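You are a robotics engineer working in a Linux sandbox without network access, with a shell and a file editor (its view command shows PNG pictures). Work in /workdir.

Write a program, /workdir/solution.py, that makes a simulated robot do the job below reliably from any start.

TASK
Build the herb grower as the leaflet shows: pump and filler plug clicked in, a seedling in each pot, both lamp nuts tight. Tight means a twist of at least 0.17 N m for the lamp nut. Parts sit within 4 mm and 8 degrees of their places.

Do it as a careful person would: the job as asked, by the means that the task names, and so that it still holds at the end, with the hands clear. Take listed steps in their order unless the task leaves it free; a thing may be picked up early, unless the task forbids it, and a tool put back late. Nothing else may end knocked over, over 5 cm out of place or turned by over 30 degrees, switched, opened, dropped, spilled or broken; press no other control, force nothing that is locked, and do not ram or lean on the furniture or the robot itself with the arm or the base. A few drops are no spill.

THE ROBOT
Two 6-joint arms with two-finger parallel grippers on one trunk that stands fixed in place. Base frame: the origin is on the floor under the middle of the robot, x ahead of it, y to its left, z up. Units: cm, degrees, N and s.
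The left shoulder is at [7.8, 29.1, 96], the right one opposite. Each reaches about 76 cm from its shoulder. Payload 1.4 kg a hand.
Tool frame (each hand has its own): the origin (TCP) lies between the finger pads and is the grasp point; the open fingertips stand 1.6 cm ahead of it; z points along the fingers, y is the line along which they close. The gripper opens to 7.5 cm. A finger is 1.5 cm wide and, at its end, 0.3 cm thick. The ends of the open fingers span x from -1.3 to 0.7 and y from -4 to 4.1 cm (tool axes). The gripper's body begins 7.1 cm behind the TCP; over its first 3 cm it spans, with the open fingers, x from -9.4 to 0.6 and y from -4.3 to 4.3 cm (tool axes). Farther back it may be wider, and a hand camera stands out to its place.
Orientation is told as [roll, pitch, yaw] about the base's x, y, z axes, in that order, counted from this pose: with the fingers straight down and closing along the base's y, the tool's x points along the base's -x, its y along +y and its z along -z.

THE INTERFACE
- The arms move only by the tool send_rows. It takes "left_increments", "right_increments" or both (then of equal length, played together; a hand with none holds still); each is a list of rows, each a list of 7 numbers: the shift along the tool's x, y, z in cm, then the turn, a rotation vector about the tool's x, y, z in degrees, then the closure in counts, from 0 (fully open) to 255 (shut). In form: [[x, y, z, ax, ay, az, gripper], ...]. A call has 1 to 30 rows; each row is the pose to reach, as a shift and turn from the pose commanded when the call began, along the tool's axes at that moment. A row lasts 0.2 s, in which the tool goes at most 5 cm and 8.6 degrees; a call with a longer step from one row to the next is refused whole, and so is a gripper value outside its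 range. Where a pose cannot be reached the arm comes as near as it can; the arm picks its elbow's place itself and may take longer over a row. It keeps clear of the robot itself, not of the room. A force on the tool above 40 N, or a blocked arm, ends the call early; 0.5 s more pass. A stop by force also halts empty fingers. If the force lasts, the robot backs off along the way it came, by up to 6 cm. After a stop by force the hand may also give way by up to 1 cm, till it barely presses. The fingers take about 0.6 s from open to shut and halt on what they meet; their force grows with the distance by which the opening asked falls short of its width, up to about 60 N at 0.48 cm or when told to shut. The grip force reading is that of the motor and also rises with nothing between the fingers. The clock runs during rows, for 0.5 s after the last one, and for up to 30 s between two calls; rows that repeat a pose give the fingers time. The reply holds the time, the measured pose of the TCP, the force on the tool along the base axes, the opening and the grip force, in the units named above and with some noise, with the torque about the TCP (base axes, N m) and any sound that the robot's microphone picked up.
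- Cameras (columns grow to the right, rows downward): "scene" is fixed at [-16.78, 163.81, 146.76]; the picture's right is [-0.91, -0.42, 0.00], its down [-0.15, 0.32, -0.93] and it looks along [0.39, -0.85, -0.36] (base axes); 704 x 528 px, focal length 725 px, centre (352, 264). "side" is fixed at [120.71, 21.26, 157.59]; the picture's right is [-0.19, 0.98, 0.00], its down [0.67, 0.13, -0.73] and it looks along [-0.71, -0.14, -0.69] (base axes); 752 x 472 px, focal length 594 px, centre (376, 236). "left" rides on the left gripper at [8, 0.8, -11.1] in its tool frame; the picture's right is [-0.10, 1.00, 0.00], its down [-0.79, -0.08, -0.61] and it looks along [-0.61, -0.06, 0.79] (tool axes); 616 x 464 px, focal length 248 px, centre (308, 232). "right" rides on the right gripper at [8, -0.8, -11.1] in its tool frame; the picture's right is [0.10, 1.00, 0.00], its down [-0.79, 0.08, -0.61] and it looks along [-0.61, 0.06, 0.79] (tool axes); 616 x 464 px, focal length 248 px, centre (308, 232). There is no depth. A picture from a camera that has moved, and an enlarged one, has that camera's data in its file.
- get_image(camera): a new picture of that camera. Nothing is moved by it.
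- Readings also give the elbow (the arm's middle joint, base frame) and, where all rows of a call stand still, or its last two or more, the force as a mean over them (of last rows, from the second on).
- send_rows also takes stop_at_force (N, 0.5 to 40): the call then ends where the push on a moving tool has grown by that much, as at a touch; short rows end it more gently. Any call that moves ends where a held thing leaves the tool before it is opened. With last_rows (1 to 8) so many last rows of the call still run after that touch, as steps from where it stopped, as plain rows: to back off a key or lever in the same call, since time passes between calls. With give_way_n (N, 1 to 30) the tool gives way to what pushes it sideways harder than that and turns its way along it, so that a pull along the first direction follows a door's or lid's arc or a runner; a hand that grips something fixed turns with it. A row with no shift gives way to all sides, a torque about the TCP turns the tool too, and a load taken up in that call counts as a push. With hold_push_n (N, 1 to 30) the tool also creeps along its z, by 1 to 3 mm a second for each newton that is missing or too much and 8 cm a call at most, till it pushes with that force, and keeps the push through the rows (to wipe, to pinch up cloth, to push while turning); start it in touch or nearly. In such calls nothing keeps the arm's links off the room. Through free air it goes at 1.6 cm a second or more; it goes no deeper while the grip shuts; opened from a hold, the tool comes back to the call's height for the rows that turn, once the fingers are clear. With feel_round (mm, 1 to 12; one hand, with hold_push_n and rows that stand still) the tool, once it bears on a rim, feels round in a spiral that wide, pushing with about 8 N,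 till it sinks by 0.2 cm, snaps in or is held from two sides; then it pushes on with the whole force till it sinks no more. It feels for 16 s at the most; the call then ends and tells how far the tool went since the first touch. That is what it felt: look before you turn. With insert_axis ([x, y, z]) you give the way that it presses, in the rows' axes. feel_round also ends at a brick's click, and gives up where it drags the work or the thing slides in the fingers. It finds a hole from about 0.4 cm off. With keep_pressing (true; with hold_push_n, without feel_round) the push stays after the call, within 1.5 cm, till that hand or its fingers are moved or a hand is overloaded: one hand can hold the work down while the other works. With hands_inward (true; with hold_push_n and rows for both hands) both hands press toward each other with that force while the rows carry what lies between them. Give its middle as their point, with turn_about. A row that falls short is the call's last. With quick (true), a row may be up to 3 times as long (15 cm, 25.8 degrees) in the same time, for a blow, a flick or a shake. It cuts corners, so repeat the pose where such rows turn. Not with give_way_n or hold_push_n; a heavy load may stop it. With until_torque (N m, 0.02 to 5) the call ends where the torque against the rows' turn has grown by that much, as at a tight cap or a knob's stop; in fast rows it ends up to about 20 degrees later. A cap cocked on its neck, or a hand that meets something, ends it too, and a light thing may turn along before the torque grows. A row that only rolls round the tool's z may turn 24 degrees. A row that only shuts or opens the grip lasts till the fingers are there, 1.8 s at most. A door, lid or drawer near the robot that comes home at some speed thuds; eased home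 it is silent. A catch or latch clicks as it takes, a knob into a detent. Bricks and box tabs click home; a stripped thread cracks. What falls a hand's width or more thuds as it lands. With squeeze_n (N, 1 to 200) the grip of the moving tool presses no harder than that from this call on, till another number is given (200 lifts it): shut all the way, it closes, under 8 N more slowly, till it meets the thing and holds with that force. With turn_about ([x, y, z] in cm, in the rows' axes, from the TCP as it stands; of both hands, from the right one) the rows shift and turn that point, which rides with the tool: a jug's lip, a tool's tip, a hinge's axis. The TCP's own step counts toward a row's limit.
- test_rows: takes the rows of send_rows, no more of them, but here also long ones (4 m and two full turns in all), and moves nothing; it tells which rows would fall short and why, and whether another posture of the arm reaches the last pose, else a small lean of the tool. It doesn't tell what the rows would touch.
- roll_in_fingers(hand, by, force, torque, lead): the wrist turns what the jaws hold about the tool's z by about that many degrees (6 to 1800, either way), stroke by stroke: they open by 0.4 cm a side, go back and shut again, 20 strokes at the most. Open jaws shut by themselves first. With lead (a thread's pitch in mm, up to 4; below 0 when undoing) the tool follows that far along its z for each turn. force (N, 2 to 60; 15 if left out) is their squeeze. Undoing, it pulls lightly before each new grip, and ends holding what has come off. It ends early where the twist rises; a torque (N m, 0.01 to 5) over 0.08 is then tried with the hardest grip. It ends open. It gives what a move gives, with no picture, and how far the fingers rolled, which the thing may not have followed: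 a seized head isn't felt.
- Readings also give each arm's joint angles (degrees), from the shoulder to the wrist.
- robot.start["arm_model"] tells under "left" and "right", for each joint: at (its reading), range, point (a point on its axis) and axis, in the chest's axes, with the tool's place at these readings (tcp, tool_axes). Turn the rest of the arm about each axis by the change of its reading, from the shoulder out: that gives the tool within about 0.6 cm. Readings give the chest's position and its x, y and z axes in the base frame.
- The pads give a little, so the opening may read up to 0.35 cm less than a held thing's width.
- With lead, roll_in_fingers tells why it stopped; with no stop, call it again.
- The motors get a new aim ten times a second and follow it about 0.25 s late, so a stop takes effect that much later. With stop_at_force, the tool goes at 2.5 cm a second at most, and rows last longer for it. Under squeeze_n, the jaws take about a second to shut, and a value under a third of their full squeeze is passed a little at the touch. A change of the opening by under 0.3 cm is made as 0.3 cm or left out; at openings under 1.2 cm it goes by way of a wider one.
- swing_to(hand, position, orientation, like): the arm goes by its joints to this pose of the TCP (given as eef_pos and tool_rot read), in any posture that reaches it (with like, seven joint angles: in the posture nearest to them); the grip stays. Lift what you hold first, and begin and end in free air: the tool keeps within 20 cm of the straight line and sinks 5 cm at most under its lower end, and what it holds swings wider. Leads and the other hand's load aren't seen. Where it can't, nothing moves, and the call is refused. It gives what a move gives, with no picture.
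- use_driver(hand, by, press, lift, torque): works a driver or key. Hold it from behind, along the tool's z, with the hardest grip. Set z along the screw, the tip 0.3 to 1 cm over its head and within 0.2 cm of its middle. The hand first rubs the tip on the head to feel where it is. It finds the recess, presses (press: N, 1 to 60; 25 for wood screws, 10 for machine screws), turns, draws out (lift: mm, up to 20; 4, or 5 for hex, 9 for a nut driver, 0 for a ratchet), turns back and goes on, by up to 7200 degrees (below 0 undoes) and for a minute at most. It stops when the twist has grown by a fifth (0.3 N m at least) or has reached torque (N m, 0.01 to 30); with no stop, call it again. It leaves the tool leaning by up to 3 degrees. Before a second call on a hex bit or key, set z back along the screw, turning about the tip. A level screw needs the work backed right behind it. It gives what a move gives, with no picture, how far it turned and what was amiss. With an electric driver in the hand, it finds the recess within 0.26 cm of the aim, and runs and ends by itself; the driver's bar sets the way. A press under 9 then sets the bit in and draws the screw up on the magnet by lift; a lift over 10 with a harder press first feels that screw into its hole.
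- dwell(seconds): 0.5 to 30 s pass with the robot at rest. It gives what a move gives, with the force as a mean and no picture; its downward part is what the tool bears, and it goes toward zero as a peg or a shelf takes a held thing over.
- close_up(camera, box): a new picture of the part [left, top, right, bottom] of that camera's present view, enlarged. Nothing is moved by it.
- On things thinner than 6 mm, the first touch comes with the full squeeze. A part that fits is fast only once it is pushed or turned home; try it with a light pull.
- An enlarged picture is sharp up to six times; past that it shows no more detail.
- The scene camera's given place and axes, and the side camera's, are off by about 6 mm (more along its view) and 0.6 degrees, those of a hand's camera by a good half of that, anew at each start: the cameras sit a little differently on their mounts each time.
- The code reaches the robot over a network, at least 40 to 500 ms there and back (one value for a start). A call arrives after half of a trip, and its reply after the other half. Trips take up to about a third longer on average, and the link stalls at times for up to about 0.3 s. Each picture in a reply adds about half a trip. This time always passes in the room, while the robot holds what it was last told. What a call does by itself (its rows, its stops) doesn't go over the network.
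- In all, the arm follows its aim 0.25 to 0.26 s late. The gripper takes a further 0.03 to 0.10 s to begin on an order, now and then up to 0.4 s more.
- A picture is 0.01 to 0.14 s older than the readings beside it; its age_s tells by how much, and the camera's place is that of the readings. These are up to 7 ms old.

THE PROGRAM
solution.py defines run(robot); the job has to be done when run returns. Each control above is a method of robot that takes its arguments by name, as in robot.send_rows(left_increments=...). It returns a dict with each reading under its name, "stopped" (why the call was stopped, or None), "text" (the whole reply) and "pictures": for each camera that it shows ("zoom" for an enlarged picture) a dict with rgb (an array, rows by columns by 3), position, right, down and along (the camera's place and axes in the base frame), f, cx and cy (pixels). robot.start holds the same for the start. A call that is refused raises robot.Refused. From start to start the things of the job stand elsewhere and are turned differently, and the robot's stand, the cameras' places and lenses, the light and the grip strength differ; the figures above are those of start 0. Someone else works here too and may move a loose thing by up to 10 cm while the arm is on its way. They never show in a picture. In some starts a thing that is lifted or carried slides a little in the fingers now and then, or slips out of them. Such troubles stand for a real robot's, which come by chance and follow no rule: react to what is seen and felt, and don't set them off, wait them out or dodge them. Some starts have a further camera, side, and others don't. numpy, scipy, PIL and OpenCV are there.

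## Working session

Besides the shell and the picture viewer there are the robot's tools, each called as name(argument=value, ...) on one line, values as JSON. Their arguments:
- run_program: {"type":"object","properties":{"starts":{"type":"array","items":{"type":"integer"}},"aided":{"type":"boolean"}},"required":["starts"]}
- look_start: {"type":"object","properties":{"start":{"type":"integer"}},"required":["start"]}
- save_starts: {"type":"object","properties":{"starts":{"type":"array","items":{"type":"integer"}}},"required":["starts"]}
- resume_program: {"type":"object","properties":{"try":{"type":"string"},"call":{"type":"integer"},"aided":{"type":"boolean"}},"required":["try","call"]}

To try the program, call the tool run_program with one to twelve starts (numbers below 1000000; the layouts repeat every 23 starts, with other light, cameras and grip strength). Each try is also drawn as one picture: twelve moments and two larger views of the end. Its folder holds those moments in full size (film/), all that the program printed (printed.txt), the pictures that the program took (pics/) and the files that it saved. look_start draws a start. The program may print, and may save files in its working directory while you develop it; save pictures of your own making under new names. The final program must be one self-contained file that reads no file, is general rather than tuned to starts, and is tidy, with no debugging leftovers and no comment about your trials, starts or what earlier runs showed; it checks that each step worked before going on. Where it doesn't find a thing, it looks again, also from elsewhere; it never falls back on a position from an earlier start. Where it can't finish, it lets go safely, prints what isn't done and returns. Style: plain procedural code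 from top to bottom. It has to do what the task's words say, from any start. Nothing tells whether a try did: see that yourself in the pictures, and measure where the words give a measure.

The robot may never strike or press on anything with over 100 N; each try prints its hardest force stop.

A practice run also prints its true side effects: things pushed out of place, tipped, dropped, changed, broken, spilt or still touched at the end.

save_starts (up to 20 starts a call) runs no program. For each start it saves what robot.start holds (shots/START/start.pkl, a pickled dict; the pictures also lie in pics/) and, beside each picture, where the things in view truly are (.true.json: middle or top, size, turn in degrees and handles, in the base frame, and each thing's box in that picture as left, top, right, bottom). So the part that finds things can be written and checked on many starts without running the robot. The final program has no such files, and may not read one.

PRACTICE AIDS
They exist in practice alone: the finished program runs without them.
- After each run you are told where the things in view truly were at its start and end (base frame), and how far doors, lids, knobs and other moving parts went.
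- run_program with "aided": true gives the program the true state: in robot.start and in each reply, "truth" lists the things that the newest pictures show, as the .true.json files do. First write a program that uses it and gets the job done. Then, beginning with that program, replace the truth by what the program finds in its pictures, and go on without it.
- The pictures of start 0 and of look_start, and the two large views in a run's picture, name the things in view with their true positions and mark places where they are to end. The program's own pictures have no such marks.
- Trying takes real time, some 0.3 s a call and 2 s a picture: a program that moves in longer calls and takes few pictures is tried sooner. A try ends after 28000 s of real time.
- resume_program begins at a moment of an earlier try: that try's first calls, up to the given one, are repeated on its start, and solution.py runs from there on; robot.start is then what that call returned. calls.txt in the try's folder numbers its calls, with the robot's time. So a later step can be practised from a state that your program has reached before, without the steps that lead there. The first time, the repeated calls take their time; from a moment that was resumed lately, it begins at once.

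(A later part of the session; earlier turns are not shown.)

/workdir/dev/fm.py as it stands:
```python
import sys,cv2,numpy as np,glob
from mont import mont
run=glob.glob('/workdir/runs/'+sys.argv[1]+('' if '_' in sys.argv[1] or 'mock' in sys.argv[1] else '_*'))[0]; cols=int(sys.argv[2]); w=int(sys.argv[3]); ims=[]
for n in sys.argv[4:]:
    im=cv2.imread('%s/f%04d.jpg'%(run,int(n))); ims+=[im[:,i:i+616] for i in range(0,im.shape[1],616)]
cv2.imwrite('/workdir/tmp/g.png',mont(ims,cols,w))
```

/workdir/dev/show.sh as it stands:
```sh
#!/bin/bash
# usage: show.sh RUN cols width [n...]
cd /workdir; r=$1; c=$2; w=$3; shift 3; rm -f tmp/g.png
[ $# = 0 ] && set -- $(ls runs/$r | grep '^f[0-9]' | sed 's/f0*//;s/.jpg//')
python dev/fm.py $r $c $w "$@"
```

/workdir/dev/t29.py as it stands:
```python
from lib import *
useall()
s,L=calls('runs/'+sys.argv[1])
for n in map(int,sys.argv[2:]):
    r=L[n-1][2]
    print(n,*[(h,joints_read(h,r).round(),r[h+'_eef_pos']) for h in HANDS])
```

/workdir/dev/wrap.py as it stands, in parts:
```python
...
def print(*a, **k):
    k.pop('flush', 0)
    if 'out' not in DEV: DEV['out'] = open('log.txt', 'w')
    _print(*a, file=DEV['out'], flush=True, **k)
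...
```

View /workdir/tmp/g3.png

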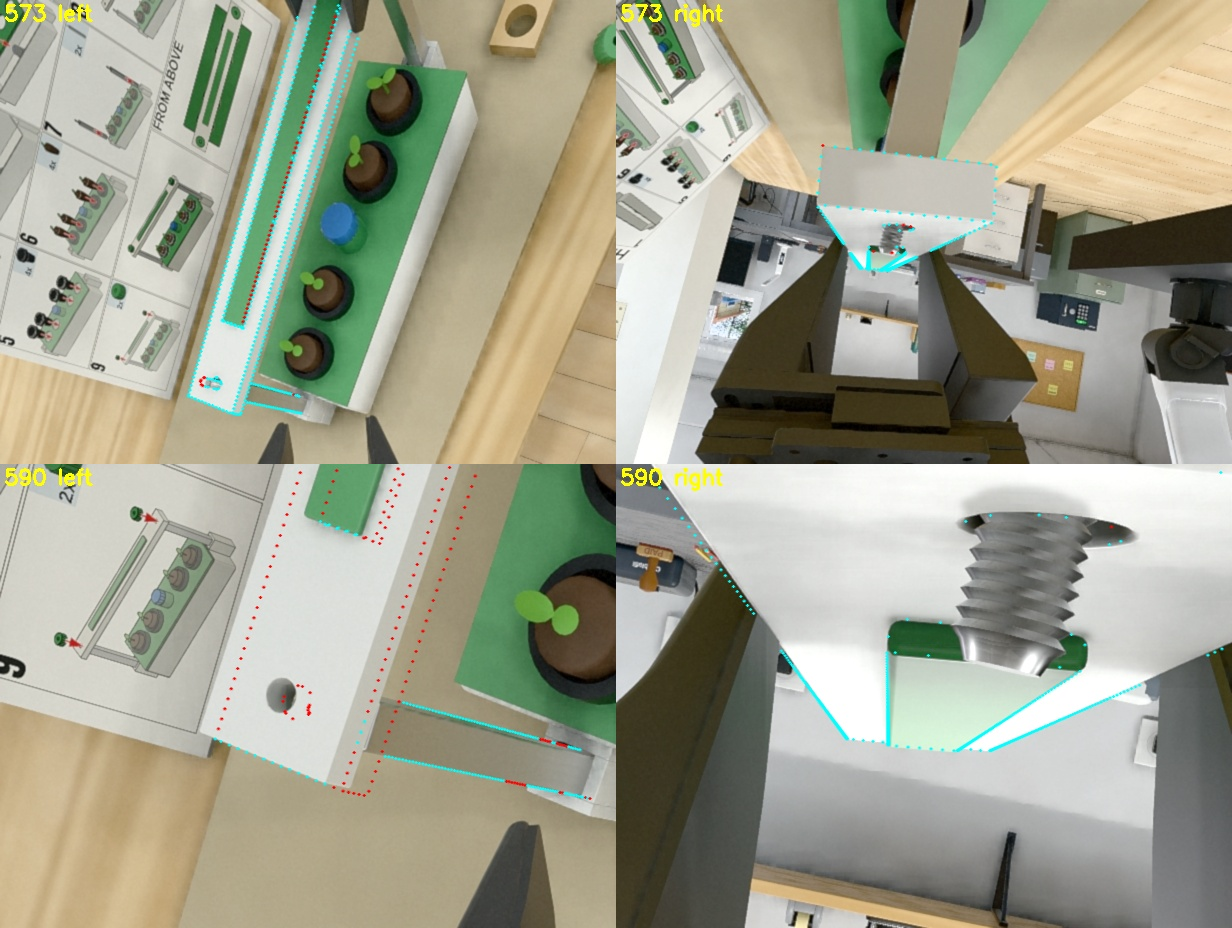

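View /workdir/tmp/g2.png

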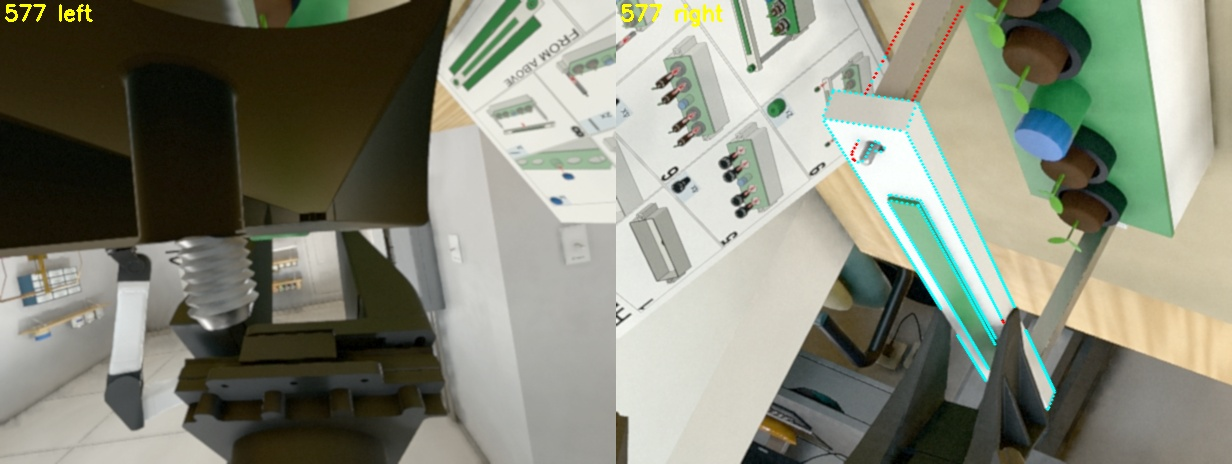

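```bash
cd /workdir && awk -F'[][ ]' '$2>=547 && $2<=612' runs/050_start38/log.txt | cut -c1-220 | grep -v -E "home|fingers|kept"; echo; awk -F'[][ ]' '$2>=543 && $2<=680' runs/050_start44/log.txt | cut -c1-200 | grep -v -E "home|fingers|kept"
```

```text
[547 1008s]   refit bar n2113 m0.29 w0.33 err [-0.37  0.18 -0.9 ] tilt 4.8/5 | tank n588 m0.68 w0.64 err [-0.24 -0.11  0.01] tilt 0.1/0 |
[547 1008s] seat bar [-0.04 -0.38  0.26] [ 4.83 -0.37  1.89]
[547 1008s] unseated [] err [-0.08  0.09 -0.19] tilt 4.8/5
[547 1008s] TROUBLE the bar doesn't sit on its seat
[549 1008s]   refit tank n448 m0.64 w0.71 err [-0.1  -0.17  0.08] tilt 0.1/0 |
[549 1008s] WATCH tank 448 0.64 0.71 | deck 520 0.88 0.83 | plug 88 0.97 0.94 | pot 84 0.85 0.75 | pot 104 0.89 0.88 | pot 83 0.92 0.80 | pot 59 0.92 0.92 | pump 0 0.00 0.00 | seedling 31 0.88 0.82 | seedling 45 0.65 0.4
[550 1008s]   refit post n126 m0.92 w0.72 err [-0.07 -0.13  0.03] tilt 2.2/2 | tank n396 m0.59 w0.46 err [-0.04 -0.17  0.09] tilt 0.1/0 |
[550 1008s] seat post [ 0.18 -0.14 -0.07] [ 1.94  1.27 -0.  ]
[550 1008s] take bar left 26.49 [52.42  7.29 94.01] tilt 4 tool [-0.03 -0.78 -0.63] rest False
[553 1026s]   refit bar n363 m0.98 w0.97 err [-0.02  0.01 -0.13] tilt 4.9/5 |
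[560 1036s] resync (0.9609257436250557, 1.8131050610189867)
[563 1037s]   slip? held 0.97 best 0.00 (0.0, 8.2776426154535e-06)
[563 1037s]   refit bar n566 m1.00 w0.94 err [0.02 0.03 0.02] tilt 7.7/7 | tank n88 m0.97 w0.80 err [-0.05 -0.18  0.08] tilt 0.1/0 |
[567 1043s]   slip? held 0.97 best 0.00 (0.12298951764278467, 1.2255363875313463)
[567 1043s]   refit bar n524 m1.00 w0.95 err [0.03 0.01 0.07] tilt 7.9/8 | post n140 m0.89 w0.84 err [-0.02 -0.13  0.02] tilt 0.1/0 |
[569 1048s]  peck [-0.  0.] touch [-0.04  0.05 -0.58] landed [-0.32  0.06 -1.59] [ 2.   0.3 -0.8]
[573 1052s]   slip? held 0.96 best 0.00 (0.13571995777442453, 1.010432737588615)
[573 1052s]   refit bar n423 m0.99 w0.92 err [0.08 0.01 0.01] tilt 8.6/8 | post n129 m0.82 w0.77 err [ 0.18 -0.12  0.08] tilt 0.1/0 |
[575 1058s]  peck [0. 0.] touch [ 0.01  0.1  -0.88] landed [ 0.15  0.33 -2.12] [4.5 0.1 0.7]
[577 1058s]   slip? held 0.97 best 0.00 (0.1523825249841421, 1.2486841961721533)
[577 1058s]   refit bar n561 m0.99 w0.93 err [ 0.14  0.2  -0.04] tilt 7.6/7 | post n60 m0.18 w0.17 err [ 0.27 -0.15  0.08] tilt 0.1/1 |
[577 1058s] TROUBLE the post isn't where it was
[581 1064s]   refit tank n292 m0.60 w0.49 err [ 0.   -0.16  0.08] tilt 0.1/0 |
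[581 1064s] WATCH tank 292 0.60 0.49 | deck 277 0.87 0.89 | plug 41 0.98 0.82 | pot 19 0.90 0.72 | pot 40 0.78 0.69 | pot 27 0.93 0.78 | pot 35 0.83 0.67 | pump 0 0.00 0.00 | seedling 22 0.96 0.75 | seedling 16 0.35 0.17
[581 1064s] TROUBLE the bar can't be put down
[585 1071s]   refit tank n293 m0.63 w0.50 err [-0.   -0.17  0.08] tilt 0.1/0 |
[585 1071s] WATCH tank 293 0.63 0.50 | deck 277 0.86 0.89 | plug 40 0.95 0.82 | pot 20 0.90 0.73 | pot 39 0.85 0.68 | pot 27 0.89 0.75 | pot 34 0.86 0.69 | pump 0 0.00 0.00 | seedling 22 0.96 0.75 | seedling 16 0.35 0.17
[586 1075s] resync (0.9853445404389727, 1.7322397278039043)
[589 1076s]   slip? held 0.97 best 0.00 (0.040250819618426276, 0.9953426827543108)
[589 1076s]   refit bar n567 m0.99 w0.94 err [ 0.09  0.15 -0.04] tilt 6.6/6 | tank n89 m0.98 w0.80 err [-0.05 -0.17  0.08] tilt 0.1/0 |
[593 1081s]   slip? held 0.97 best 0.00 (0.1177733774876089, 1.2600613295611054)
[593 1081s]   refit bar n523 m1.00 w0.95 err [ 0.05  0.01 -0.01] tilt 7.6/7 | post n138 m0.93 w0.87 err [ 0.05 -0.16  0.01] tilt 0.1/0 |
[595 1087s]  peck [0. 0.] touch [ 0.01  0.15 -0.48] landed [-0.34  0.06 -1.68] [-5.5  0.2 -1.1]
[599 1091s]   slip? held 0.96 best 0.00 (0.10561259179369764, 1.0990620137655387)
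[599 1091s]   refit bar n425 m0.99 w0.92 err [0.06 0.03 0.04] tilt 8.7/9 | post n126 m0.78 w0.74 err [ 0.17 -0.04  0.09] tilt 0.1/1 |
[601 1097s]  peck [0. 0.] touch [ 0.04  0.26 -0.94] landed [ 0.13  0.5  -2.18] [ 2.6 -0.2  0.4]
[603 1097s]   slip? held 0.97 best 0.00 (0.1722486311053627, 1.2511016541392357)
[603 1097s]   refit bar n566 m0.99 w0.93 err [ 0.08  0.2  -0.07] tilt 7.3/7 | post n60 m0.25 w0.25 err [ 0.38 -0.31  0.09] tilt 0.1/1 |
[603 1097s] threaded [-2.18 -2.24]
[604 1101s] down [0.04 0.19 0.44 0.18 0.08 0.17] [ 0.3  0.1 -0.1]
[609 1104s]   refit bar n1173 m1.00 w1.00 err [ 0.08 -0.02  0.01] tilt 0.1/0 | tank n101 m0.97 w0.80 err [-0.04 -0.11  0.07] tilt 0.1/0 |
[609 1104s] seat bar [ 0.16 -0.14  0.01] [ 0.1  -0.06  0.21]
[611 1104s]   refit tank n294 m0.62 w0.49 err [-0.02 -0.17  0.09] tilt 0.1/0 |
[611 1104s] WATCH tank 294 0.62 0.49 | deck 276 0.86 0.88 | plug 40 0.90 0.80 | pot 20 0.95 0.78 | pot 39 0.80 0.69 | pot 27 0.86 0.71 | pot 34 0.83 0.64 | pump 0 0.00 0.00 | seedling 21 0.95 0.74 | seedling 17 0.50 0.32
[611 1104s] take nut left 23.2 [ 40.78 -14.83  75.48] tilt 0 tool [ 0.49 -0.41 -0.77] rest False

[543 1053s]   refit bar n1685 m0.95 w0.52 err [-0.05  0.17 -0.3 ] tilt 4.3/5 | tank n358 m0.86 w0.48 err [-0.02  0.37 -0.14] tilt 0.1/0 |
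[543 1053s] seat bar [ 0.12 -0.35  1.02] [2.05 3.77 0.1 ]
[543 1053s] unseated [] err [-0.07  0.07 -0.24] tilt 4.1/5
[543 1053s] TROUBLE the bar doesn't sit on its seat
[545 1053s]   refit tank n370 m0.74 w0.32 err [ 0.01  0.36 -0.08] tilt 0.1/0 |
[545 1053s] WATCH tank 370 0.74 0.32 | deck 375 0.93 0.91 | plug 51 0.96 0.54 | pot 62 0.87 0.56 | pot 59 0.92 0.56 | pot 66 0.88 0.55 | pot 116 0.91 0.90 | pump 0 0.00 0.00 | seedling 47 0.44 0.47 | 
[545 1053s] take bar left 30.56 [47.33 42.87 93.96] tilt 4 tool [-0.03  0.45 -0.89] rest False
[548 1073s]   refit bar n276 m0.99 w0.74 err [-0.07  0.05 -0.19] tilt 5.3/5 |
[557 1083s]   slip? held 0.94 best 0.00 (0.0, 5.263014220319208e-06)
[557 1083s]   refit bar n270 m1.00 w0.93 err [-0.06 -0.01 -0.16] tilt 7.2/8 | tank n87 m0.99 w0.77 err [ 0.02  0.45 -0.08] tilt 0.1/0 |
[560 1089s]   slip? held 0.00 best 0.03 (1.686961603428444, 17.35007659389331)
[560 1089s]   refit bar n0 m0.00 w0.00 err [-0.02 -0.06 -0.21] tilt 8.6/10 | post n0 m0.00 w0.00 err [-0.03  0.26 -0.09] tilt 0.1/0 |
[562 1096s]  peck [0. 0.] touch [-0.    0.09 -0.16] landed [ 0.18  0.48 -0.31] [ 3.8 -1.   3.4]
[564 1100s]  peck [ 0.05 -0.1 ] touch [ 0.13 -0.02 -0.14] landed [ 0.13  0.3  -0.35] [-3.5 -0.7  0.4]
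[566 1104s]  peck [-0.1   0.02] touch [-0.2   0.07 -0.35] landed [-0.2  -0.59 -2.2 ] [-1.4 -0.8 -0.2]
[569 1108s]   slip? held 0.00 best 0.18 (1.6982397058505339, 14.145692111700992)
[569 1108s]   refit bar n60 m0.20 w0.02 err [ 0.21  0.06 -1.81] tilt 13.3/10 | post n56 m0.96 w0.48 err [ 0.03  0.29 -0.13] tilt 0.1/0 |
[572 1114s]   slip? held 0.00 best 0.10 (1.7509567415215905, 15.05289206877969)
[572 1114s]   refit bar n45 m0.11 w0.05 err [ 0.27  0.07 -3.54] tilt 16.2/17 | post n66 m0.99 w0.49 err [ 0.04  0.31 -0.14] tilt 0.1/0 |
[575 1121s]   slip? held 0.27 best 0.49 (2.269403923871155, 24.4325936857547)
[575 1121s]   refit bar n16 m0.94 w0.50 err [-0.07 -0.91 -0.69] tilt 27.8/16 | post n75 m0.97 w0.49 err [ 0.04  0.34 -0.15] tilt 0.1/0 |
[577 1130s]  peck [0. 0.] touch [ 0.33 -0.98  1.26] landed [ 0.23 -0.78  0.11] [-1.1 -0.2  2.4]
[579 1134s]  peck [ 0.05 -0.1 ] touch [-0.4  -0.03  0.23] landed [ 0.01 -0.14  0.12] [-0.2  0.2  1.7]
[581 1139s]  peck [-0.1   0.02] touch [-0.1   0.11  0.18] landed [ 0.01 -0.07 -0.23] [-2.2  0.6  0.4]
[583 1143s]  peck [0.1  0.14] touch [0.07 0.19 0.04] landed [ 0.19  0.02 -0.23] [-3.3 -0.5  1.4]
[584 1149s] resync (0.7055604673640388, 0.5384166064473599)
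[585 1150s] crosswise [-23.64 -12.11   9.25] [ 1. -0.  0.]
[588 1153s]   slip? held 0.22 best 0.86 (1.3215509090915611, 3.2245224182542818)
[588 1153s]   refit bar n135 m0.96 w0.89 err [-0.29  0.03 -0.22] tilt 8.2/8 | post n92 m0.92 w0.82 err [-0.12  0.08 -0.17] tilt 0.1/0 |
[591 1157s]   slip? held 0.89 best 0.00 (0.01768372334447609, 0.09035500362558367)
[591 1157s]   refit bar n147 m0.98 w0.93 err [-0.28  0.03 -0.23] tilt 9.3/9 | post n89 m0.87 w0.83 err [-0.26  0.02 -0.17] tilt 0.1/0 |
[593 1162s]  peck [-0. -0.] touch [0.19 0.18 0.43] landed [-0.    0.25 -0.8 ] [-0.6  0.1  1.6]
[596 1168s]   slip? held 0.95 best 0.00 (0.03836249294972153, 0.2834581899960106)
[596 1168s]   refit bar n385 m1.00 w0.98 err [-0.24 -0.   -0.09] tilt 8.1/8 | post n102 m0.94 w0.88 err [-0.11  0.16 -0.18] tilt 0.1/0 |
[596 1168s] threaded [ 0.24 -0.75]
[598 1175s]  peck [-0.08  0.25] touch [0.1  0.31 0.45] landed [0.23 0.14 0.07] [1.6 1.1 5.7]
[600 1180s]  peck [ 0.17 -0.08] touch [ 0.02 -0.25  0.5 ] landed [-0.09  0.1  -0.66] [3.1 0.8 1.5]
[602 1180s]   slip? held 0.94 best 0.00 (0.16698733654173697, 0.6125905608083784)
[602 1180s]   refit bar n386 m1.00 w0.98 err [-0.24  0.04 -0.17] tilt 8.1/8 | post n101 m0.95 w0.88 err [-0.12  0.27 -0.21] tilt 0.1/1 |
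[602 1180s] threaded [ 0.27 -0.69]
[604 1186s]  peck [-0.17 -0.16] touch [-0.12 -0.01  0.25] landed [-0.06 -0.18  0.07] [ 4.  -0.1  5.4]
[607 1189s]   slip? held 0.90 best 0.00 (0.18481373557969077, 0.7278611567429065)
[607 1189s]   refit bar n162 m0.99 w0.95 err [-0.21 -0.06 -0.17] tilt 9.1/9 | post n137 m0.96 w0.89 err [-0.02  0.28 -0.21] tilt 0.1/0 |
[609 1196s]  peck [0. 0.] touch [0.11 0.25 0.64] landed [-0.14  0.32  0.13] [1.7 0.1 3.2]
[611 1200s]  peck [ 0.08 -0.36] touch [ 0.1  -0.34  0.65] landed [-0.12 -0.1  -0.32] [-4.5 -0.1  1.1]
[613 1204s]  peck [-0.2   0.18] touch [-0.2   0.2   0.67] landed [-0.28  0.16  0.11] [-1.6  1.   2.1]
[615 1209s]  peck [0.22 0.13] touch [0.19 0.01 0.69] landed [0.2  0.22 0.2 ] [0.2 0.2 4.4]
[618 1211s]   slip? held 0.90 best 0.00 (0.1158215629687373, 0.5849392639232485)
[618 1211s]   refit bar n140 m0.99 w0.95 err [-0.22 -0.11 -0.17] tilt 8.0/7 | post n138 m0.96 w0.89 err [-0.02  0.27 -0.21] tilt 0.1/0 |
[620 1218s]  peck [-0. -0.] touch [0.06 0.04 1.14] landed [-0.19  0.28  0.06] [0.1 1.2 1.8]
[622 1222s]  peck [-0.05  0.46] touch [-0.09  0.59  1.14] landed [-0.2   0.7   0.07] [0.5 0.2 1.8]
[624 1226s]  peck [ 0.21 -0.28] touch [ 0.24 -0.21  0.94] landed [ 0.05 -0.11  0.06] [-0.5 -0.7  3.2]
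[626 1231s]  peck [-0.27 -0.06] touch [-0.34 -0.    1.21] landed [-0.35  0.05  0.06] [1.5 0.5 3.9]
[629 1233s]   slip? held 0.92 best 0.00 (0.06171349416885224, 0.8119291881968592)
[629 1233s]   refit bar n167 m0.99 w0.95 err [-0.24 -0.06 -0.17] tilt 8.5/8 | post n136 m0.95 w0.89 err [-0.03  0.24 -0.2 ] tilt 0.1/0 |
[631 1240s]  peck [0. 0.] touch [0.05 0.07 1.33] landed [-0.03  0.26  0.15] [0.8 0.2 4.2]
[633 1244s]  peck [ 0.01 -0.54] touch [ 0.16 -0.54  1.37] landed [-0.14 -0.26  0.03] [3.4 0.8 3.5]
[635 1248s]  peck [-0.21  0.39] touch [-0.34  0.38  1.3 ] landed [-0.5   0.5   0.25] [-0.8 -0.3  1.5]
[637 1253s]  peck [ 0.3  -0.03] touch [ 0.21 -0.07  1.52] landed [0.07 0.13 0.2 ] [-3.6 -0.2  3.1]
[637 1253s] TROUBLE the bar doesn't go into its seat
[641 1257s]   refit tank n188 m0.85 w0.81 err [-0.    0.39 -0.15] tilt 0.1/0 |
[641 1257s] WATCH tank 188 0.85 0.81 | deck 372 0.77 0.83 | plug 45 0.89 0.85 | pot 18 0.95 0.82 | pot 27 0.96 0.86 | pot 28 0.90 0.81 | pot 37 0.97 0.84 | pump 0 0.00 0.00 | seedling 23 0.50 0.71 | s
[643 1265s]   slip? held 0.93 best 0.00 (0.1237255164821831, 0.904602748146882)
[643 1265s]   refit bar n255 m0.99 w0.75 err [-0.2   0.08 -0.17] tilt 1.7/2 |
[651 1275s]   refit bar n295 m1.00 w0.75 err [-0.09  0.09 -0.11] tilt 0.2/0 |
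[651 1275s] take bar left 39.88 [57.21 35.59 75.59] tilt 0 tool [-0.   -0.09 -1.  ] rest False
[654 1281s]   refit bar n462 m1.00 w0.86 err [ 0.03  0.21 -0.1 ] tilt 0.4/0 |
[666 1300s]   slip? held 0.97 best 0.00 (0.0, 0.0)
[666 1300s]   refit bar n499 m0.97 w0.88 err [-0.11 -0.09  0.01] tilt 6.9/6 | tank n55 m0.98 w0.76 err [ 0.07  0.41 -0.16] tilt 0.1/0 |
[669 1306s]   slip? held 0.90 best 0.00 (0.05379316508992188, 0.6166517100694098)
[669 1306s]   refit bar n220 m0.95 w0.95 err [-0.07 -0.15 -0.1 ] tilt 8.1/8 | post n137 m0.95 w0.88 err [ 0.06  0.23 -0.2 ] tilt 0.1/0 |
[671 1312s]  peck [ 0. -0.] touch [ 0.2  -0.12  0.23] landed [ 0.27 -0.11 -0.51] [5.  1.5 4. ]
[673 1316s]  peck [-0.05  0.1 ] touch [-0.08  0.33 -0.34] landed [-0.12  0.09 -0.64] [-0.7 -0.3  1.8]
[677 1320s]   slip? held 0.96 best 0.00 (0.055925243421760334, 0.41197616476273174)
[677 1320s]   refit bar n407 m0.83 w0.37 err [-0.04 -0.05 -0.11] tilt 8.9/9 | post n63 m0.78 w0.40 err [-0.18  0.14 -0.17] tilt 0.1/0 |
[680 1324s]   slip? held 0.72 best 0.95 (0.4858364053799097, 3.8997765201720562)
[680 1324s]   refit bar n238 m1.00 w0.97 err [-0.06  0.4  -0.17] tilt 8.9/8 | post n43 m0.89 w0.44 err [-0.07  0.18 -0.16] tilt 0.1/0 |
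```

```bash
cd /workdir && cat > dev/t37.py <<'E'
import sys,glob,re,collections
import numpy as np
S=collections.defaultdict(list); H=collections.defaultdict(list); SL=[]
for pat in sys.argv[1:]:
  for f in sorted(glob.glob('/workdir/runs/%s_*/log.txt'%pat)):
    L=open(f).read().split('\n')
    for i,l in enumerate(L):
        m=re.search(r'refit (\w+) n(\d+) m([\d.]+) w(-?[\d.]+)',l)
        if m and any(' take ' in x for x in L[max(0,i-2):i]):
            S[m[1]].append((float(m[3]),float(m[4]),f[14:26],l[:10]))
        m2=re.search(r'\| (\w+) n(\d+) m([\d.]+) w(-?[\d.]+)',l)
        if m and m2 and 'slip?' in L[i-1] and int(m2[2])>40:
            H[m[1]+'>'+m2[1]].append((float(m2[3]),float(m2[4]),f[14:26],l[:10]))
        m3=re.search(r'slip\? held ([\d.]+) best ([\d.]+) \(([\d.e-]+), ([\d.e-]+)',l)
        if m3 and float(m3[2])>float(m3[1])+0.06: SL.append((f[14:26],l[:10],m3[1],m3[2],round(float(m3[3]),2),round(float(m3[4])),L[i+1][12:100]))
for D in (S,H):
  for k,v in D.items(): print(k,len(v),sorted(v)[:5])
for s in sorted(SL,key=lambda s:s[3])[:40]: print(*s)
E
python dev/t37.py 048 050
```

```text
pump 69 [(0.7, 0.69, '048_start1/l', '[101 162s]'), (0.72, 0.8, '048_start15/', '[119 218s]'), (0.75, 0.77, '050_start26/', '[82 169s] '), (0.77, 0.73, '050_start24/', '[82 169s] '), (0.77, 0.79, '050_start38/', '[82 171s] ')]
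deck 27 [(0.4, 0.12, '048_start14/', '[158 326s]'), (0.75, 0.67, '050_start26/', '[151 281s]'), (0.81, 0.8, '048_start3/l', '[144 236s]'), (0.87, 0.77, '050_start22/', '[144 263s]'), (0.87, 0.79, '050_start41/', '[155 296s]')]
plug 25 [(0.66, 0.63, '050_start24/', '[182 335s]'), (0.71, 0.54, '050_start26/', '[180 323s]'), (0.71, 0.66, '048_start15/', '[316 588s]'), (0.73, 0.67, '050_start38/', '[182 348s]'), (0.74, 0.5, '048_start3/l', '[172 270s]')]
pot 103 [(0.0, 0.0, '048_start18/', '[290 479s]'), (0.9, 0.7, '048_start15/', '[416 746s]'), (0.91, 0.72, '050_start38/', '[303 558s]'), (0.91, 0.78, '048_start6/l', '[238 411s]'), (0.92, 0.76, '048_start21/', '[235 401s]')]
seedling 96 [(0.25, 0.61, '050_start44/', '[353 658s]'), (0.5, 0.61, '048_start21/', '[353 587s]'), (0.82, 0.5, '050_start44/', '[380 705s]'), (0.84, 0.7, '048_start13/', '[393 582s]'), (0.84, 0.71, '050_start36/', '[373 688s]')]
post 108 [(0.79, 0.65, '048_start16/', '[447 669s]'), (0.8, 0.65, '048_start15/', '[731 1312s'), (0.82, 0.59, '048_start20/', '[412 660s]'), (0.85, 0.5, '050_start40/', '[422 930s]'), (0.89, 0.69, '048_start3/l', '[394 584s]')]
bar 34 [(0.98, 0.97, '050_start38/', '[553 1026s'), (0.99, 0.74, '050_start44/', '[548 1073s'), (0.99, 0.75, '048_start3/l', '[509 787s]'), (0.99, 0.76, '050_start29/', '[529 890s]'), (0.99, 0.96, '050_start40/', '[575 1265s')]
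nut 46 [(0.4, 0.46, '050_start39/', '[644 1106s'), (0.74, 0.51, '048_start20/', '[655 1102s'), (0.78, 0.52, '050_start39/', '[675 1173s'), (0.78, 0.54, '048_start21/', '[787 1380s'), (0.78, 0.55, '048_start20/', '[535 857s]')]
pump>tank 65 [(0.51, 0.59, '050_start29/', '[134 236s]'), (0.53, 0.62, '048_start3/l', '[129 215s]'), (0.59, 0.65, '048_start20/', '[129 233s]'), (0.59, 0.73, '050_start39/', '[131 249s]'), (0.6, 0.57, '050_start40/', '[136 311s]')]
deck>tank 52 [(0.36, 0.56, '048_start14/', '[186 372s]'), (0.41, 0.54, '050_start29/', '[165 280s]'), (0.44, 0.72, '050_start41/', '[170 314s]'), (0.46, 0.38, '048_start15/', '[263 496s]'), (0.46, 0.58, '048_start15/', '[214 370s]')]
plug>deck 53 [(0.9, 0.78, '050_start24/', '[196 359s]'), (0.91, 0.78, '050_start38/', '[197 374s]'), (0.92, 0.79, '048_start14/', '[225 442s]'), (0.92, 0.82, '050_start38/', '[210 400s]'), (0.93, 0.79, '048_start20/', '[189 318s]')]
pot>deck 96 [(0.84, 0.98, '050_start44/', '[290 554s]'), (0.89, 0.99, '050_start44/', '[267 517s]'), (0.91, 0.79, '048_start21/', '[267 450s]'), (0.92, 0.91, '048_start16/', '[263 410s]'), (0.92, 0.98, '050_start40/', '[293 630s]')]
seedling>pot 100 [(0.61, 0.1, '050_start40/', '[369 780s]'), (0.64, 0.26, '050_start40/', '[380 833s]'), (0.93, 0.86, '050_start40/', '[340 730s]'), (0.95, 0.86, '048_start17/', '[372 560s]'), (0.96, 0.89, '048_start6/l', '[405 669s]')]
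post>tank 100 [(0.25, 0.17, '048_start15/', '[689 1225s'), (0.25, 0.19, '048_start1/l', '[524 765s]'), (0.25, 0.23, '048_start15/', '[678 1202s'), (0.27, 0.19, '048_start1/l', '[495 716s]'), (0.27, 0.19, '048_start15/', '[626 1102s')]
bar>tank 27 [(0.69, 0.41, '048_start6/l', '[573 960s]'), (0.72, 0.47, '050_start29/', '[540 903s]'), (0.77, 0.52, '050_start29/', '[572 960s]'), (0.78, 0.79, '050_start39/', '[619 1058s'), (0.78, 0.81, '048_start16/', '[554 820s]')]
bar>post 83 [(0.18, 0.17, '050_start38/', '[577 1058s'), (0.25, 0.25, '050_start38/', '[603 1097s'), (0.69, 0.48, '050_start22/', '[619 1040s'), (0.71, 0.57, '050_start22/', '[622 1044s'), (0.71, 0.77, '048_start13/', '[562 851s]')]
nut>post 61 [(0.73, 0.82, '050_start41/', '[587 1052s'), (0.75, 0.65, '050_start38/', '[714 1334s'), (0.8, 0.89, '050_start41/', '[593 1065s'), (0.82, 0.64, '050_start44/', '[710 1378s'), (0.83, 0.77, '050_start29/', '[635 1076s')]
050_start44/ [572 1114s 0.00 0.10 1.75 15   refit bar n45 m0.11 w0.05 err [ 0.27  0.07 -3.54] tilt 16.2/17 | post n66 m0.99 w0.49 
050_start44/ [569 1108s 0.00 0.18 1.7 14   refit bar n60 m0.20 w0.02 err [ 0.21  0.06 -1.81] tilt 13.3/10 | post n56 m0.96 w0.48 
050_start44/ [575 1121s 0.27 0.49 2.27 24   refit bar n16 m0.94 w0.50 err [-0.07 -0.91 -0.69] tilt 27.8/16 | post n75 m0.97 w0.49 
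050_start41/ [120 230s] 0.43 0.50 0.95 9  refit pump n264 m0.60 w0.35 err [-0.21 -0.31 -0.06] tilt 9.0/14 | tank n328 m0.88 w0.86
050_start23/ [112 201s] 0.44 0.52 0.76 6  refit pump n320 m0.64 w0.74 err [-0.32 -0.44  0.33] tilt 7.1/1 | tank n314 m0.82 w0.80 
050_start39/ [653 1120s 0.35 0.52 0.63 29   refit nut n219 m0.53 w0.62 err [10.08 48.33 21.46] tilt 29.6/0 | post n98 m0.98 w0.86 
050_start23/ [118 208s] 0.45 0.55 0.88 9  refit pump n286 m0.66 w0.45 err [-0.02 -0.07 -0.02] tilt 7.9/11 | tank n306 m0.78 w0.76
050_start41/ [136 259s] 0.49 0.56 0.64 10  refit pump n290 m0.45 w0.58 err [-0.56 -0.79  0.25] tilt 10.2/8 | tank n256 m0.82 w0.87
050_start41/ [139 264s] 0.36 0.58 1.43 16  refit pump n232 m0.80 w0.70 err [-0.11 -0.08 -0.05] tilt 17.4/18 | tank n359 m0.88 w0.8
050_start39/ [662 1135s 0.48 0.62 0.44 39   refit nut n209 m0.66 w0.69 err [ 1.51 53.27  4.86] tilt 38.8/0 |
050_start41/ [117 226s] 0.48 0.65 0.61 8  refit pump n289 m0.62 w0.68 err [-0.57 -0.76  0.28] tilt 7.8/7 | tank n261 m0.82 w0.87 
050_start39/ [664 1139s 0.58 0.66 0.22 16   refit nut n192 m0.71 w0.54 err [ 1.77 53.34  5.  ] tilt 16.2/0 |
050_start40/ [369 780s] 0.55 0.67 0.39 2  refit seedling n183 m0.79 w0.90 err [ 0.74 -0.51 -0.5 ] tilt 1.7/3 | pot n210 m0.61 w0.
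050_start36/ [137 271s] 0.60 0.68 0.42 5  refit pump n289 m0.72 w0.59 err [-0.01  0.04 -0.11] tilt 5.0/6 | tank n282 m0.73 w0.71 
048_start17/ [343 527s] 0.59 0.69 0.4 2  refit seedling n196 m0.90 w0.90 err [ 0.63 -0.55 -0.27] tilt 2.0/2 | pot n181 m0.99 w0.
050_start41/ [114 221s] 0.62 0.69 0.9 7  refit pump n304 m0.72 w0.77 err [-0.32 -0.42  0.18] tilt 7.2/0 | tank n309 m0.83 w0.82 
050_start22/ [622 1044s 0.40 0.70 0.4 4   refit bar n424 m0.92 w0.82 err [-0.03  0.06 -0.02] tilt 9.3/9 | post n257 m0.71 w0.57 
048_start14/ [208 409s] 0.64 0.71 0.15 2  refit plug n227 m0.80 w0.87 err [ 0.08  0.07 -0.07] tilt 2.3/0 | deck n776 m0.96 w0.88 
050_start23/ [115 205s] 0.59 0.71 0.32 6  refit pump n307 m0.69 w0.79 err [-0.36 -0.49  0.22] tilt 4.6/6 | tank n261 m0.82 w0.80 
050_start39/ [517 897s] 0.57 0.71 0.98 4  refit post n206 m0.82 w0.48 err [ 0.05 -0.03  0.  ] tilt 2.9/3 | tank n76 m0.68 w0.52 e
050_start41/ [133 255s] 0.62 0.71 0.47 2  refit pump n296 m0.73 w0.81 err [-0.36 -0.47  0.19] tilt 2.5/6 | tank n253 m0.79 w0.87 
050_start41/ [192 349s] 0.56 0.71 0.35 15  refit plug n205 m0.79 w0.84 err [ 0.03  0.03 -0.09] tilt 14.0/14 | deck n785 m0.98 w0.9
048_start15/ [329 606s] 0.66 0.73 0.07 2  refit plug n231 m0.88 w0.85 err [ 0.06  0.02 -0.04] tilt 1.8/1 | deck n655 m0.95 w0.81 
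048_start20/ [550 885s] 0.58 0.75 0.49 1  refit nut n197 m0.89 w0.88 err [-0.17 -0.18 -0.02] tilt 0.9/0 | post n100 m0.96 w0.41 e
048_start1/l [524 765s] 0.62 0.76 1.36 7  refit post n148 m0.83 w0.16 err [-0.16  0.09 -0.15] tilt 6.7/1 | tank n60 m0.25 w0.19 e
050_start36/ [134 267s] 0.65 0.77 0.44 7  refit pump n297 m0.79 w0.80 err [-0.11 -0.14 -0.  ] tilt 4.3/2 | tank n287 m0.73 w0.75 
050_start38/ [192 362s] 0.67 0.77 0.1 1  refit plug n229 m0.79 w0.90 err [0.09 0.09 0.04] tilt 1.2/0 | deck n780 m0.96 w0.84 err
050_start22/ [426 707s] 0.71 0.81 0.36 5  refit post n161 m0.97 w0.91 err [-0.    0.04 -0.01] tilt 95.2/95 |
048_start1/l [169 252s] 0.71 0.82 0.28 4  refit pump n234 m0.91 w0.93 err [ 0.07  0.11 -0.18] tilt 4.0/1 | tank n698 m0.75 w0.70 
050_start44/ [364 673s] 0.24 0.82 1.05 4  refit seedling n101 m0.96 w0.89 err [-0.12  0.07 -0.07] tilt 3.8/4 | pot n141 m0.99 w0.
050_start22/ [619 1040s 0.31 0.83 0.5 5   refit bar n435 m0.96 w0.86 err [-0.08  0.04 -0.04] tilt 9.8/10 | post n247 m0.69 w0.48
048_start1/l [109 175s] 0.64 0.84 0.34 1  refit pump n118 m0.96 w0.77 err [ 0.07 -0.01 -0.21] tilt 92.8/92 |
048_start15/ [128 234s] 0.66 0.84 0.28 5  refit pump n107 m0.95 w0.79 err [-0.09  0.02 -0.26] tilt 96.7/93 |
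048_start21/ [576 974s] 0.76 0.84 0.57 1  refit nut n172 m0.93 w0.81 err [ 8.45 64.65 20.18] tilt 1.0/0 | post n73 m0.95 w0.47 er
050_start26/ [90 181s]  0.65 0.84 0.24 4 refit pump n100 m0.96 w0.79 err [-0.06 -0.1  -0.25] tilt 96.0/92 |
048_start21/ [364 600s] 0.64 0.85 1.04 3  refit seedling n154 m0.97 w0.93 err [ 0.13 -0.09 -0.13] tilt 2.9/3 | pot n139 m0.99 w0.
050_start38/ [91 185s]  0.70 0.85 0.18 4 refit pump n99 m0.97 w0.80 err [ 0.04  0.11 -0.19] tilt 96.1/92 |
048_start20/ [91 175s]  0.74 0.86 0.29 1 refit pump n122 m0.98 w0.79 err [-0.08 -0.14 -0.1 ] tilt 91.2/93 |
048_start21/ [798 1395s 0.79 0.86 0.36 0   refit nut n199 m0.96 w0.90 err [ 0.23  0.27 -0.27] tilt 0.2/0 | post n99 m0.96 w0.85 e
050_start29/ [93 173s]  0.69 0.86 0.43 1 refit pump n117 m0.97 w0.80 err [ 0.16  0.17 -0.13] tilt 92.7/93 |
```

```bash
cd /workdir && awk -F'[][ ]' '$2>=78 && $2<=153' runs/050_start41/log.txt | cut -c1-200 | grep -v -E "home|fingers|kept"; grep -A8 "plan pump" runs/050_start41/log.txt | head -30; python dev/t29.py 050_start41 112 115 118 121 122 131 134 | cut -c1-250; awk -F'[][ ]' '$2>=98 && $2<=140' runs/050_start23/log.txt | cut -c1-200 | grep -v -E "home|fingers|kept";  python dev/t29.py 050_start23 110 113 116 119 120
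```

```text
[79 155s]   refit tank n1756 m0.80 w0.83 err [-0.01 -0.12 -0.08] tilt 0.0/0 |
[79 155s] WATCH tank 1756 0.80 0.83 |
[79 155s] take pump left 38.25 [52.03 59.61 75.27] tilt 91 tool [ 0.7  -0.22 -0.68] rest [37.64 59.57 73.87]
[82 164s]   refit pump n197 m0.95 w0.88 err [-0.2  -0.16 -0.03] tilt 91.8/92 |
[92 181s]   slip? held 0.89 best 0.00 (0.0, 3.4150945850063763e-06)
[92 181s]   refit pump n147 m0.98 w0.66 err [-0.02 -0.06  0.01] tilt 1.3/2 |
[97 187s]   refit pump n232 m0.99 w0.66 err [-0.03 -0.15 -0.09] tilt 0.1/0 |
[97 187s] take pump left 17.74 [37.67 59.45 76.11] tilt 0 tool [ 0.08  0.03 -1.  ] rest False
[100 196s]   refit pump n259 m1.00 w0.78 err [-0.08 -0.19 -0.09] tilt 0.3/0 |
[109 210s]   slip? held 0.89 best 0.00 (0.0, 1.2074182697257333e-06)
[109 210s]   refit pump n194 m0.97 w0.94 err [ 0.    0.1  -0.15] tilt 0.3/0 | tank n970 m0.89 w0.90 err [-0.02  0.03 -0.13] tilt 0.0/0 |
[111 219s] crosswise [-13.94 -19.87  32.65] [-0.71  0.71  0.  ]
[114 221s]   slip? held 0.62 best 0.69 (0.8966121456426981, 7.299990053018672)
[114 221s]   refit pump n304 m0.72 w0.77 err [-0.32 -0.42  0.18] tilt 7.2/0 | tank n309 m0.83 w0.82 err [-0.   -0.02 -0.12] tilt 0.0/0 |
[117 226s]   slip? held 0.48 best 0.65 (0.6114521637678348, 7.899260076234407)
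[117 226s]   refit pump n289 m0.62 w0.68 err [-0.57 -0.76  0.28] tilt 7.8/7 | tank n261 m0.82 w0.87 err [ 0.04 -0.03 -0.11] tilt 0.0/0 |
[120 230s]   slip? held 0.43 best 0.50 (0.9515850824044225, 9.08528173406396)
[120 230s]   refit pump n264 m0.60 w0.35 err [-0.21 -0.31 -0.06] tilt 9.0/14 | tank n328 m0.88 w0.86 err [-0.   -0.06 -0.07] tilt 0.0/0 |
[122 237s]  peck [-0.35  0.35] touch [-0.21  0.3   0.34] landed [-0.23  0.28  0.11] [-6.1  1.8  2.7]
[124 241s]  peck [-0. -0.] touch [-0.01  0.1   0.3 ] landed [-0.02  0.12  0.09] [ 0.9 -0.6  3.9]
[126 245s]  peck [0.03 0.1 ] touch [-0.03  0.03  0.25] landed [0.05 0.04 0.09] [-0.5  0.1  2.6]
[128 249s]  peck [ 0.06 -0.08] touch [ 0.06 -0.11  0.34] landed [0.06 0.13 0.04] [-6.9  2.   2.4]
[130 253s]  peck [-0.16 -0.03] touch [-0.05 -0.01  0.33] landed [-0.1  -0.04  0.08] [ 0.9 -0.2  3.4]
[133 255s]   slip? held 0.62 best 0.71 (0.4669026494415459, 2.352664137788645)
[133 255s]   refit pump n296 m0.73 w0.81 err [-0.36 -0.47  0.19] tilt 2.5/6 | tank n253 m0.79 w0.87 err [ 0.01  0.02 -0.06] tilt 0.0/0 |
[136 259s]   slip? held 0.49 best 0.56 (0.64207627215691, 9.95405181524077)
[136 259s]   refit pump n290 m0.45 w0.58 err [-0.56 -0.79  0.25] tilt 10.2/8 | tank n256 m0.82 w0.87 err [ 0.01 -0.06 -0.06] tilt 0.0/0 |
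[139 264s]   slip? held 0.36 best 0.58 (1.4271245979267748, 16.36334869426554)
[139 264s]   refit pump n232 m0.80 w0.70 err [-0.11 -0.08 -0.05] tilt 17.4/18 | tank n359 m0.88 w0.89 err [-0.02 -0.05 -0.04] tilt 0.0/0 |
[141 270s]  peck [-0.35  0.35] touch [-0.33  0.32  0.31] landed [-0.31  0.35  0.02] [-0.8  0.4  1.7]
[143 274s]  peck [0. 0.] touch [0.03 0.04 0.24] landed [-0.14 -0.11 -0.57] [ 2.5 -1.3  2.3]
[145 282s]  pressed 12 [ 0.01  0.03 -0.01  0.1  -0.2   0.02] [-1.1 -0.3  0.7] False
[146 285s]  pressed 22 [ 0.06 -0.09  0.16  0.18 -0.26  0.01] [-5.2  2.  -0.6] True
[150 288s]   refit pump n301 m0.97 w0.95 err [ 0.02 -0.   -0.21] tilt 0.3/0 | tank n918 m0.83 w0.81 err [-0.01 -0.   -0.1 ] tilt 0.0/0 |
[150 288s] seat pump [ 0.03  0.   -0.11] [0.06 0.26 0.01]
[152 288s]   refit tank n1443 m0.87 w0.90 err [-0.03 -0.1  -0.12] tilt 0.0/0 |
[152 288s] WATCH tank 1443 0.87 0.90 | pump 130 0.98 0.90 |
[152 288s] take deck left 24.76 [64.39 39.36 76.34] tilt 0 tool [ 0.48 -0.13 -0.87] rest False
   plan pump 38.3 164 
      l 0 [54.15 58.92 75.35] tilt 91 th -45 c3.8 [ 42.  57.  79.  16. -39. -49.] 
      l 101 [37.64 59.57 73.87] tilt 0 th -45 c2.3 [ 64.  54.  98.  27. -45.  91.] 
      l 101 [37.64 59.57 73.87] tilt 0 th 5 c3.6 [ 39.  47.  87.  46.  -5. -95.] 
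      l 1 [51.99 12.38 75.59] tilt 0 th 5 c4.6 [-18.  63.  53.  62.   4.  63.]
[79 155s] take pump left 38.25 [52.03 59.61 75.27] tilt 91 tool [ 0.7  -0.22 -0.68] rest [37.64 59.57 73.87]
[82 164s]   refit pump n197 m0.95 w0.88 err [-0.2  -0.16 -0.03] tilt 91.8/92 |
[83 166s]    home [-0.18  0.06 -0.48  0.12  0.57 -0.08] [-2.  -2.3  1.7]
[84 167s]    home [-0.09  0.   -0.12 -0.14  0.31 -0.07] [-0.7  0.1  0.4]
112 ('left', array([-17.,  65.,  47.,  68.,   4.,  66.]), [52.21, 12.89, 79.42]) ('right', array([ 16.,  19., 105.,  20.,  40., -90.]), [44.54, -4.06, 97.83])
115 ('left', array([-19.,  64.,  49.,  66.,  11.,  68.]), [52.56, 12.99, 79.13]) ('right', array([ 16.,  19., 105.,  20.,  40., -90.]), [44.54, -4.06, 97.83])
118 ('left', array([-21.,  59.,  58.,  58.,  18.,  70.]), [52.7, 13.15, 79.09]) ('right', array([ 16.,  19., 105.,  20.,  40., -90.]), [44.54, -4.06, 97.83])
121 ('left', array([-19.,  62.,  52.,  64.,  10.,  68.]), [52.15, 13.14, 79.17]) ('right', array([ 16.,  19., 105.,  20.,  40., -90.]), [44.54, -4.06, 97.83])
122 ('left', array([-19.,  62.,  53.,  63.,  10.,  68.]), [52.12, 13.09, 78.94]) ('right', array([ 16.,  19., 105.,  20.,  40., -90.]), [44.54, -4.06, 97.83])
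131 ('left', array([-19.,  63.,  50.,  66.,  10.,  68.]), [52.21, 12.85, 79.37]) ('right', array([ 16.,  19., 105.,  20.,  40., -90.]), [44.54, -4.06, 97.83])
134 ('left', array([-20.,  63.,  51.,  65.,  13.,  68.]), [52.61, 12.95, 79.33]) ('right', array([ 16.,  19., 105.,  20.,  40., -90.]), [44.54, -4.06, 97.83])
[98 180s]   refit pump n235 m0.94 w0.66 err [ 0.07 -0.06  0.04] tilt 0.2/0 |
[107 190s]   slip? held 0.83 best 0.00 (0.0, 3.1945284701301985e-06)
[107 190s]   refit pump n198 m0.95 w0.94 err [ 0.    0.14 -0.02] tilt 1.1/0 | tank n994 m0.89 w0.92 err [ 0.01  0.13 -0.03] tilt 0.0/0 |
[109 199s] crosswise [-13.81 -20.25  32.16] [-0.71  0.71  0.  ]
[112 201s]   slip? held 0.44 best 0.52 (0.7613406305799753, 6.45349698173268)
[112 201s]   refit pump n320 m0.64 w0.74 err [-0.32 -0.44  0.33] tilt 7.1/1 | tank n314 m0.82 w0.80 err [ 0.01 -0.05 -0.02] tilt 0.0/0 |
[115 205s]   slip? held 0.59 best 0.71 (0.3166874155034094, 6.374775210700444)
[115 205s]   refit pump n307 m0.69 w0.79 err [-0.36 -0.49  0.22] tilt 4.6/6 | tank n261 m0.82 w0.80 err [ 0.05  0.04 -0.01] tilt 0.0/0 |
[118 208s]   slip? held 0.45 best 0.55 (0.8760042009871458, 8.744841932132863)
[118 208s]   refit pump n286 m0.66 w0.45 err [-0.02 -0.07 -0.02] tilt 7.9/11 | tank n306 m0.78 w0.76 err [0.04 0.06 0.  ] tilt 0.0/0 |
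[120 214s]  peck [-0.35  0.35] touch [-0.52  0.37  0.12] landed [-0.46  0.46  0.02] [ 1.5 -0.6  2.3]
[122 218s]  peck [-0. -0.] touch [0.12 0.06 0.31] landed [ 0.21  0.08 -0.01] [ 6.3 -0.9  1.5]
[124 222s]  peck [0.03 0.1 ] touch [-0.03  0.1   0.12] landed [ 0.02  0.07 -0.05] [ 4.  -2.2  3.3]
[126 225s]  peck [ 0.06 -0.08] touch [ 0.09 -0.05  0.23] landed [ 0.12 -0.04 -0.08] [-4.7  2.3  2. ]
[128 229s]  peck [-0.16 -0.03] touch [-0.08 -0.07  0.29] landed [-0.17 -0.14 -0.55] [ 2.4 -1.2  1.8]
[130 237s]  pressed 12 [-0.01  0.04  0.02  0.09 -0.1  -0.19] [ 2.6 -0.9  2.2] False
[131 239s]  pressed 22 [ 0.04 -0.    0.19  0.17 -0.15 -0.29] [-3.3  1.5 -3.1] True
[135 242s]   refit pump n302 m0.99 w0.95 err [ 0.04  0.15 -0.17] tilt 0.2/0 | tank n838 m0.88 w0.84 err [-0.    0.14 -0.07] tilt 0.0/0 |
[135 242s] seat pump [-0.    0.04 -0.1 ] [-0.19 -0.03  0.07]
[137 242s]   refit tank n1273 m0.91 w0.95 err [-0.05 -0.02 -0.08] tilt 0.0/0 |
[137 242s] WATCH tank 1273 0.91 0.95 | pump 129 0.98 0.92 |
[137 242s] take deck left 24.78 [64.54 39.53 76.43] tilt 0 tool [ 0.43  0.25 -0.87] rest False
[140 249s]   refit deck n559 m0.96 w0.95 err [ 0.07 -0.11  0.03] tilt 0.1/0 |
110 ('left', array([-18.,  61.,  54.,  63.,   4.,  61.]), [51.76, 12.35, 79.7]) ('right', array([ 14.,  22., 102.,  25.,  43., -93.]), [45.24, -4.96, 97.83])
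113 ('left', array([-20.,  60.,  56.,  60.,  11.,  62.]), [51.99, 12.22, 79.38]) ('right', array([ 14.,  22., 102.,  25.,  43., -93.]), [45.24, -4.96, 97.83])
116 ('left', array([-22.,  58.,  60.,  56.,  15.,  63.]), [52.12, 12.17, 79.75]) ('right', array([ 14.,  22., 102.,  25.,  43., -93.]), [45.23, -4.96, 97.83])
119 ('left', array([-19.,  58.,  59.,  58.,   8.,  62.]), [51.35, 12.47, 79.47]) ('right', array([ 14.,  22., 102.,  25.,  43., -93.]), [45.24, -4.96, 97.83])
120 ('left', array([-19.,  58.,  59.,  58.,   8.,  61.]), [51.42, 12.56, 79.37]) ('right', array([ 14.,  22., 102.,  25.,  43., -93.]), [45.24, -4.96, 97.83])
```

```bash
cd /workdir && dev/show.sh 050_start41 2 700 114 117
```

```text
(no output)
```

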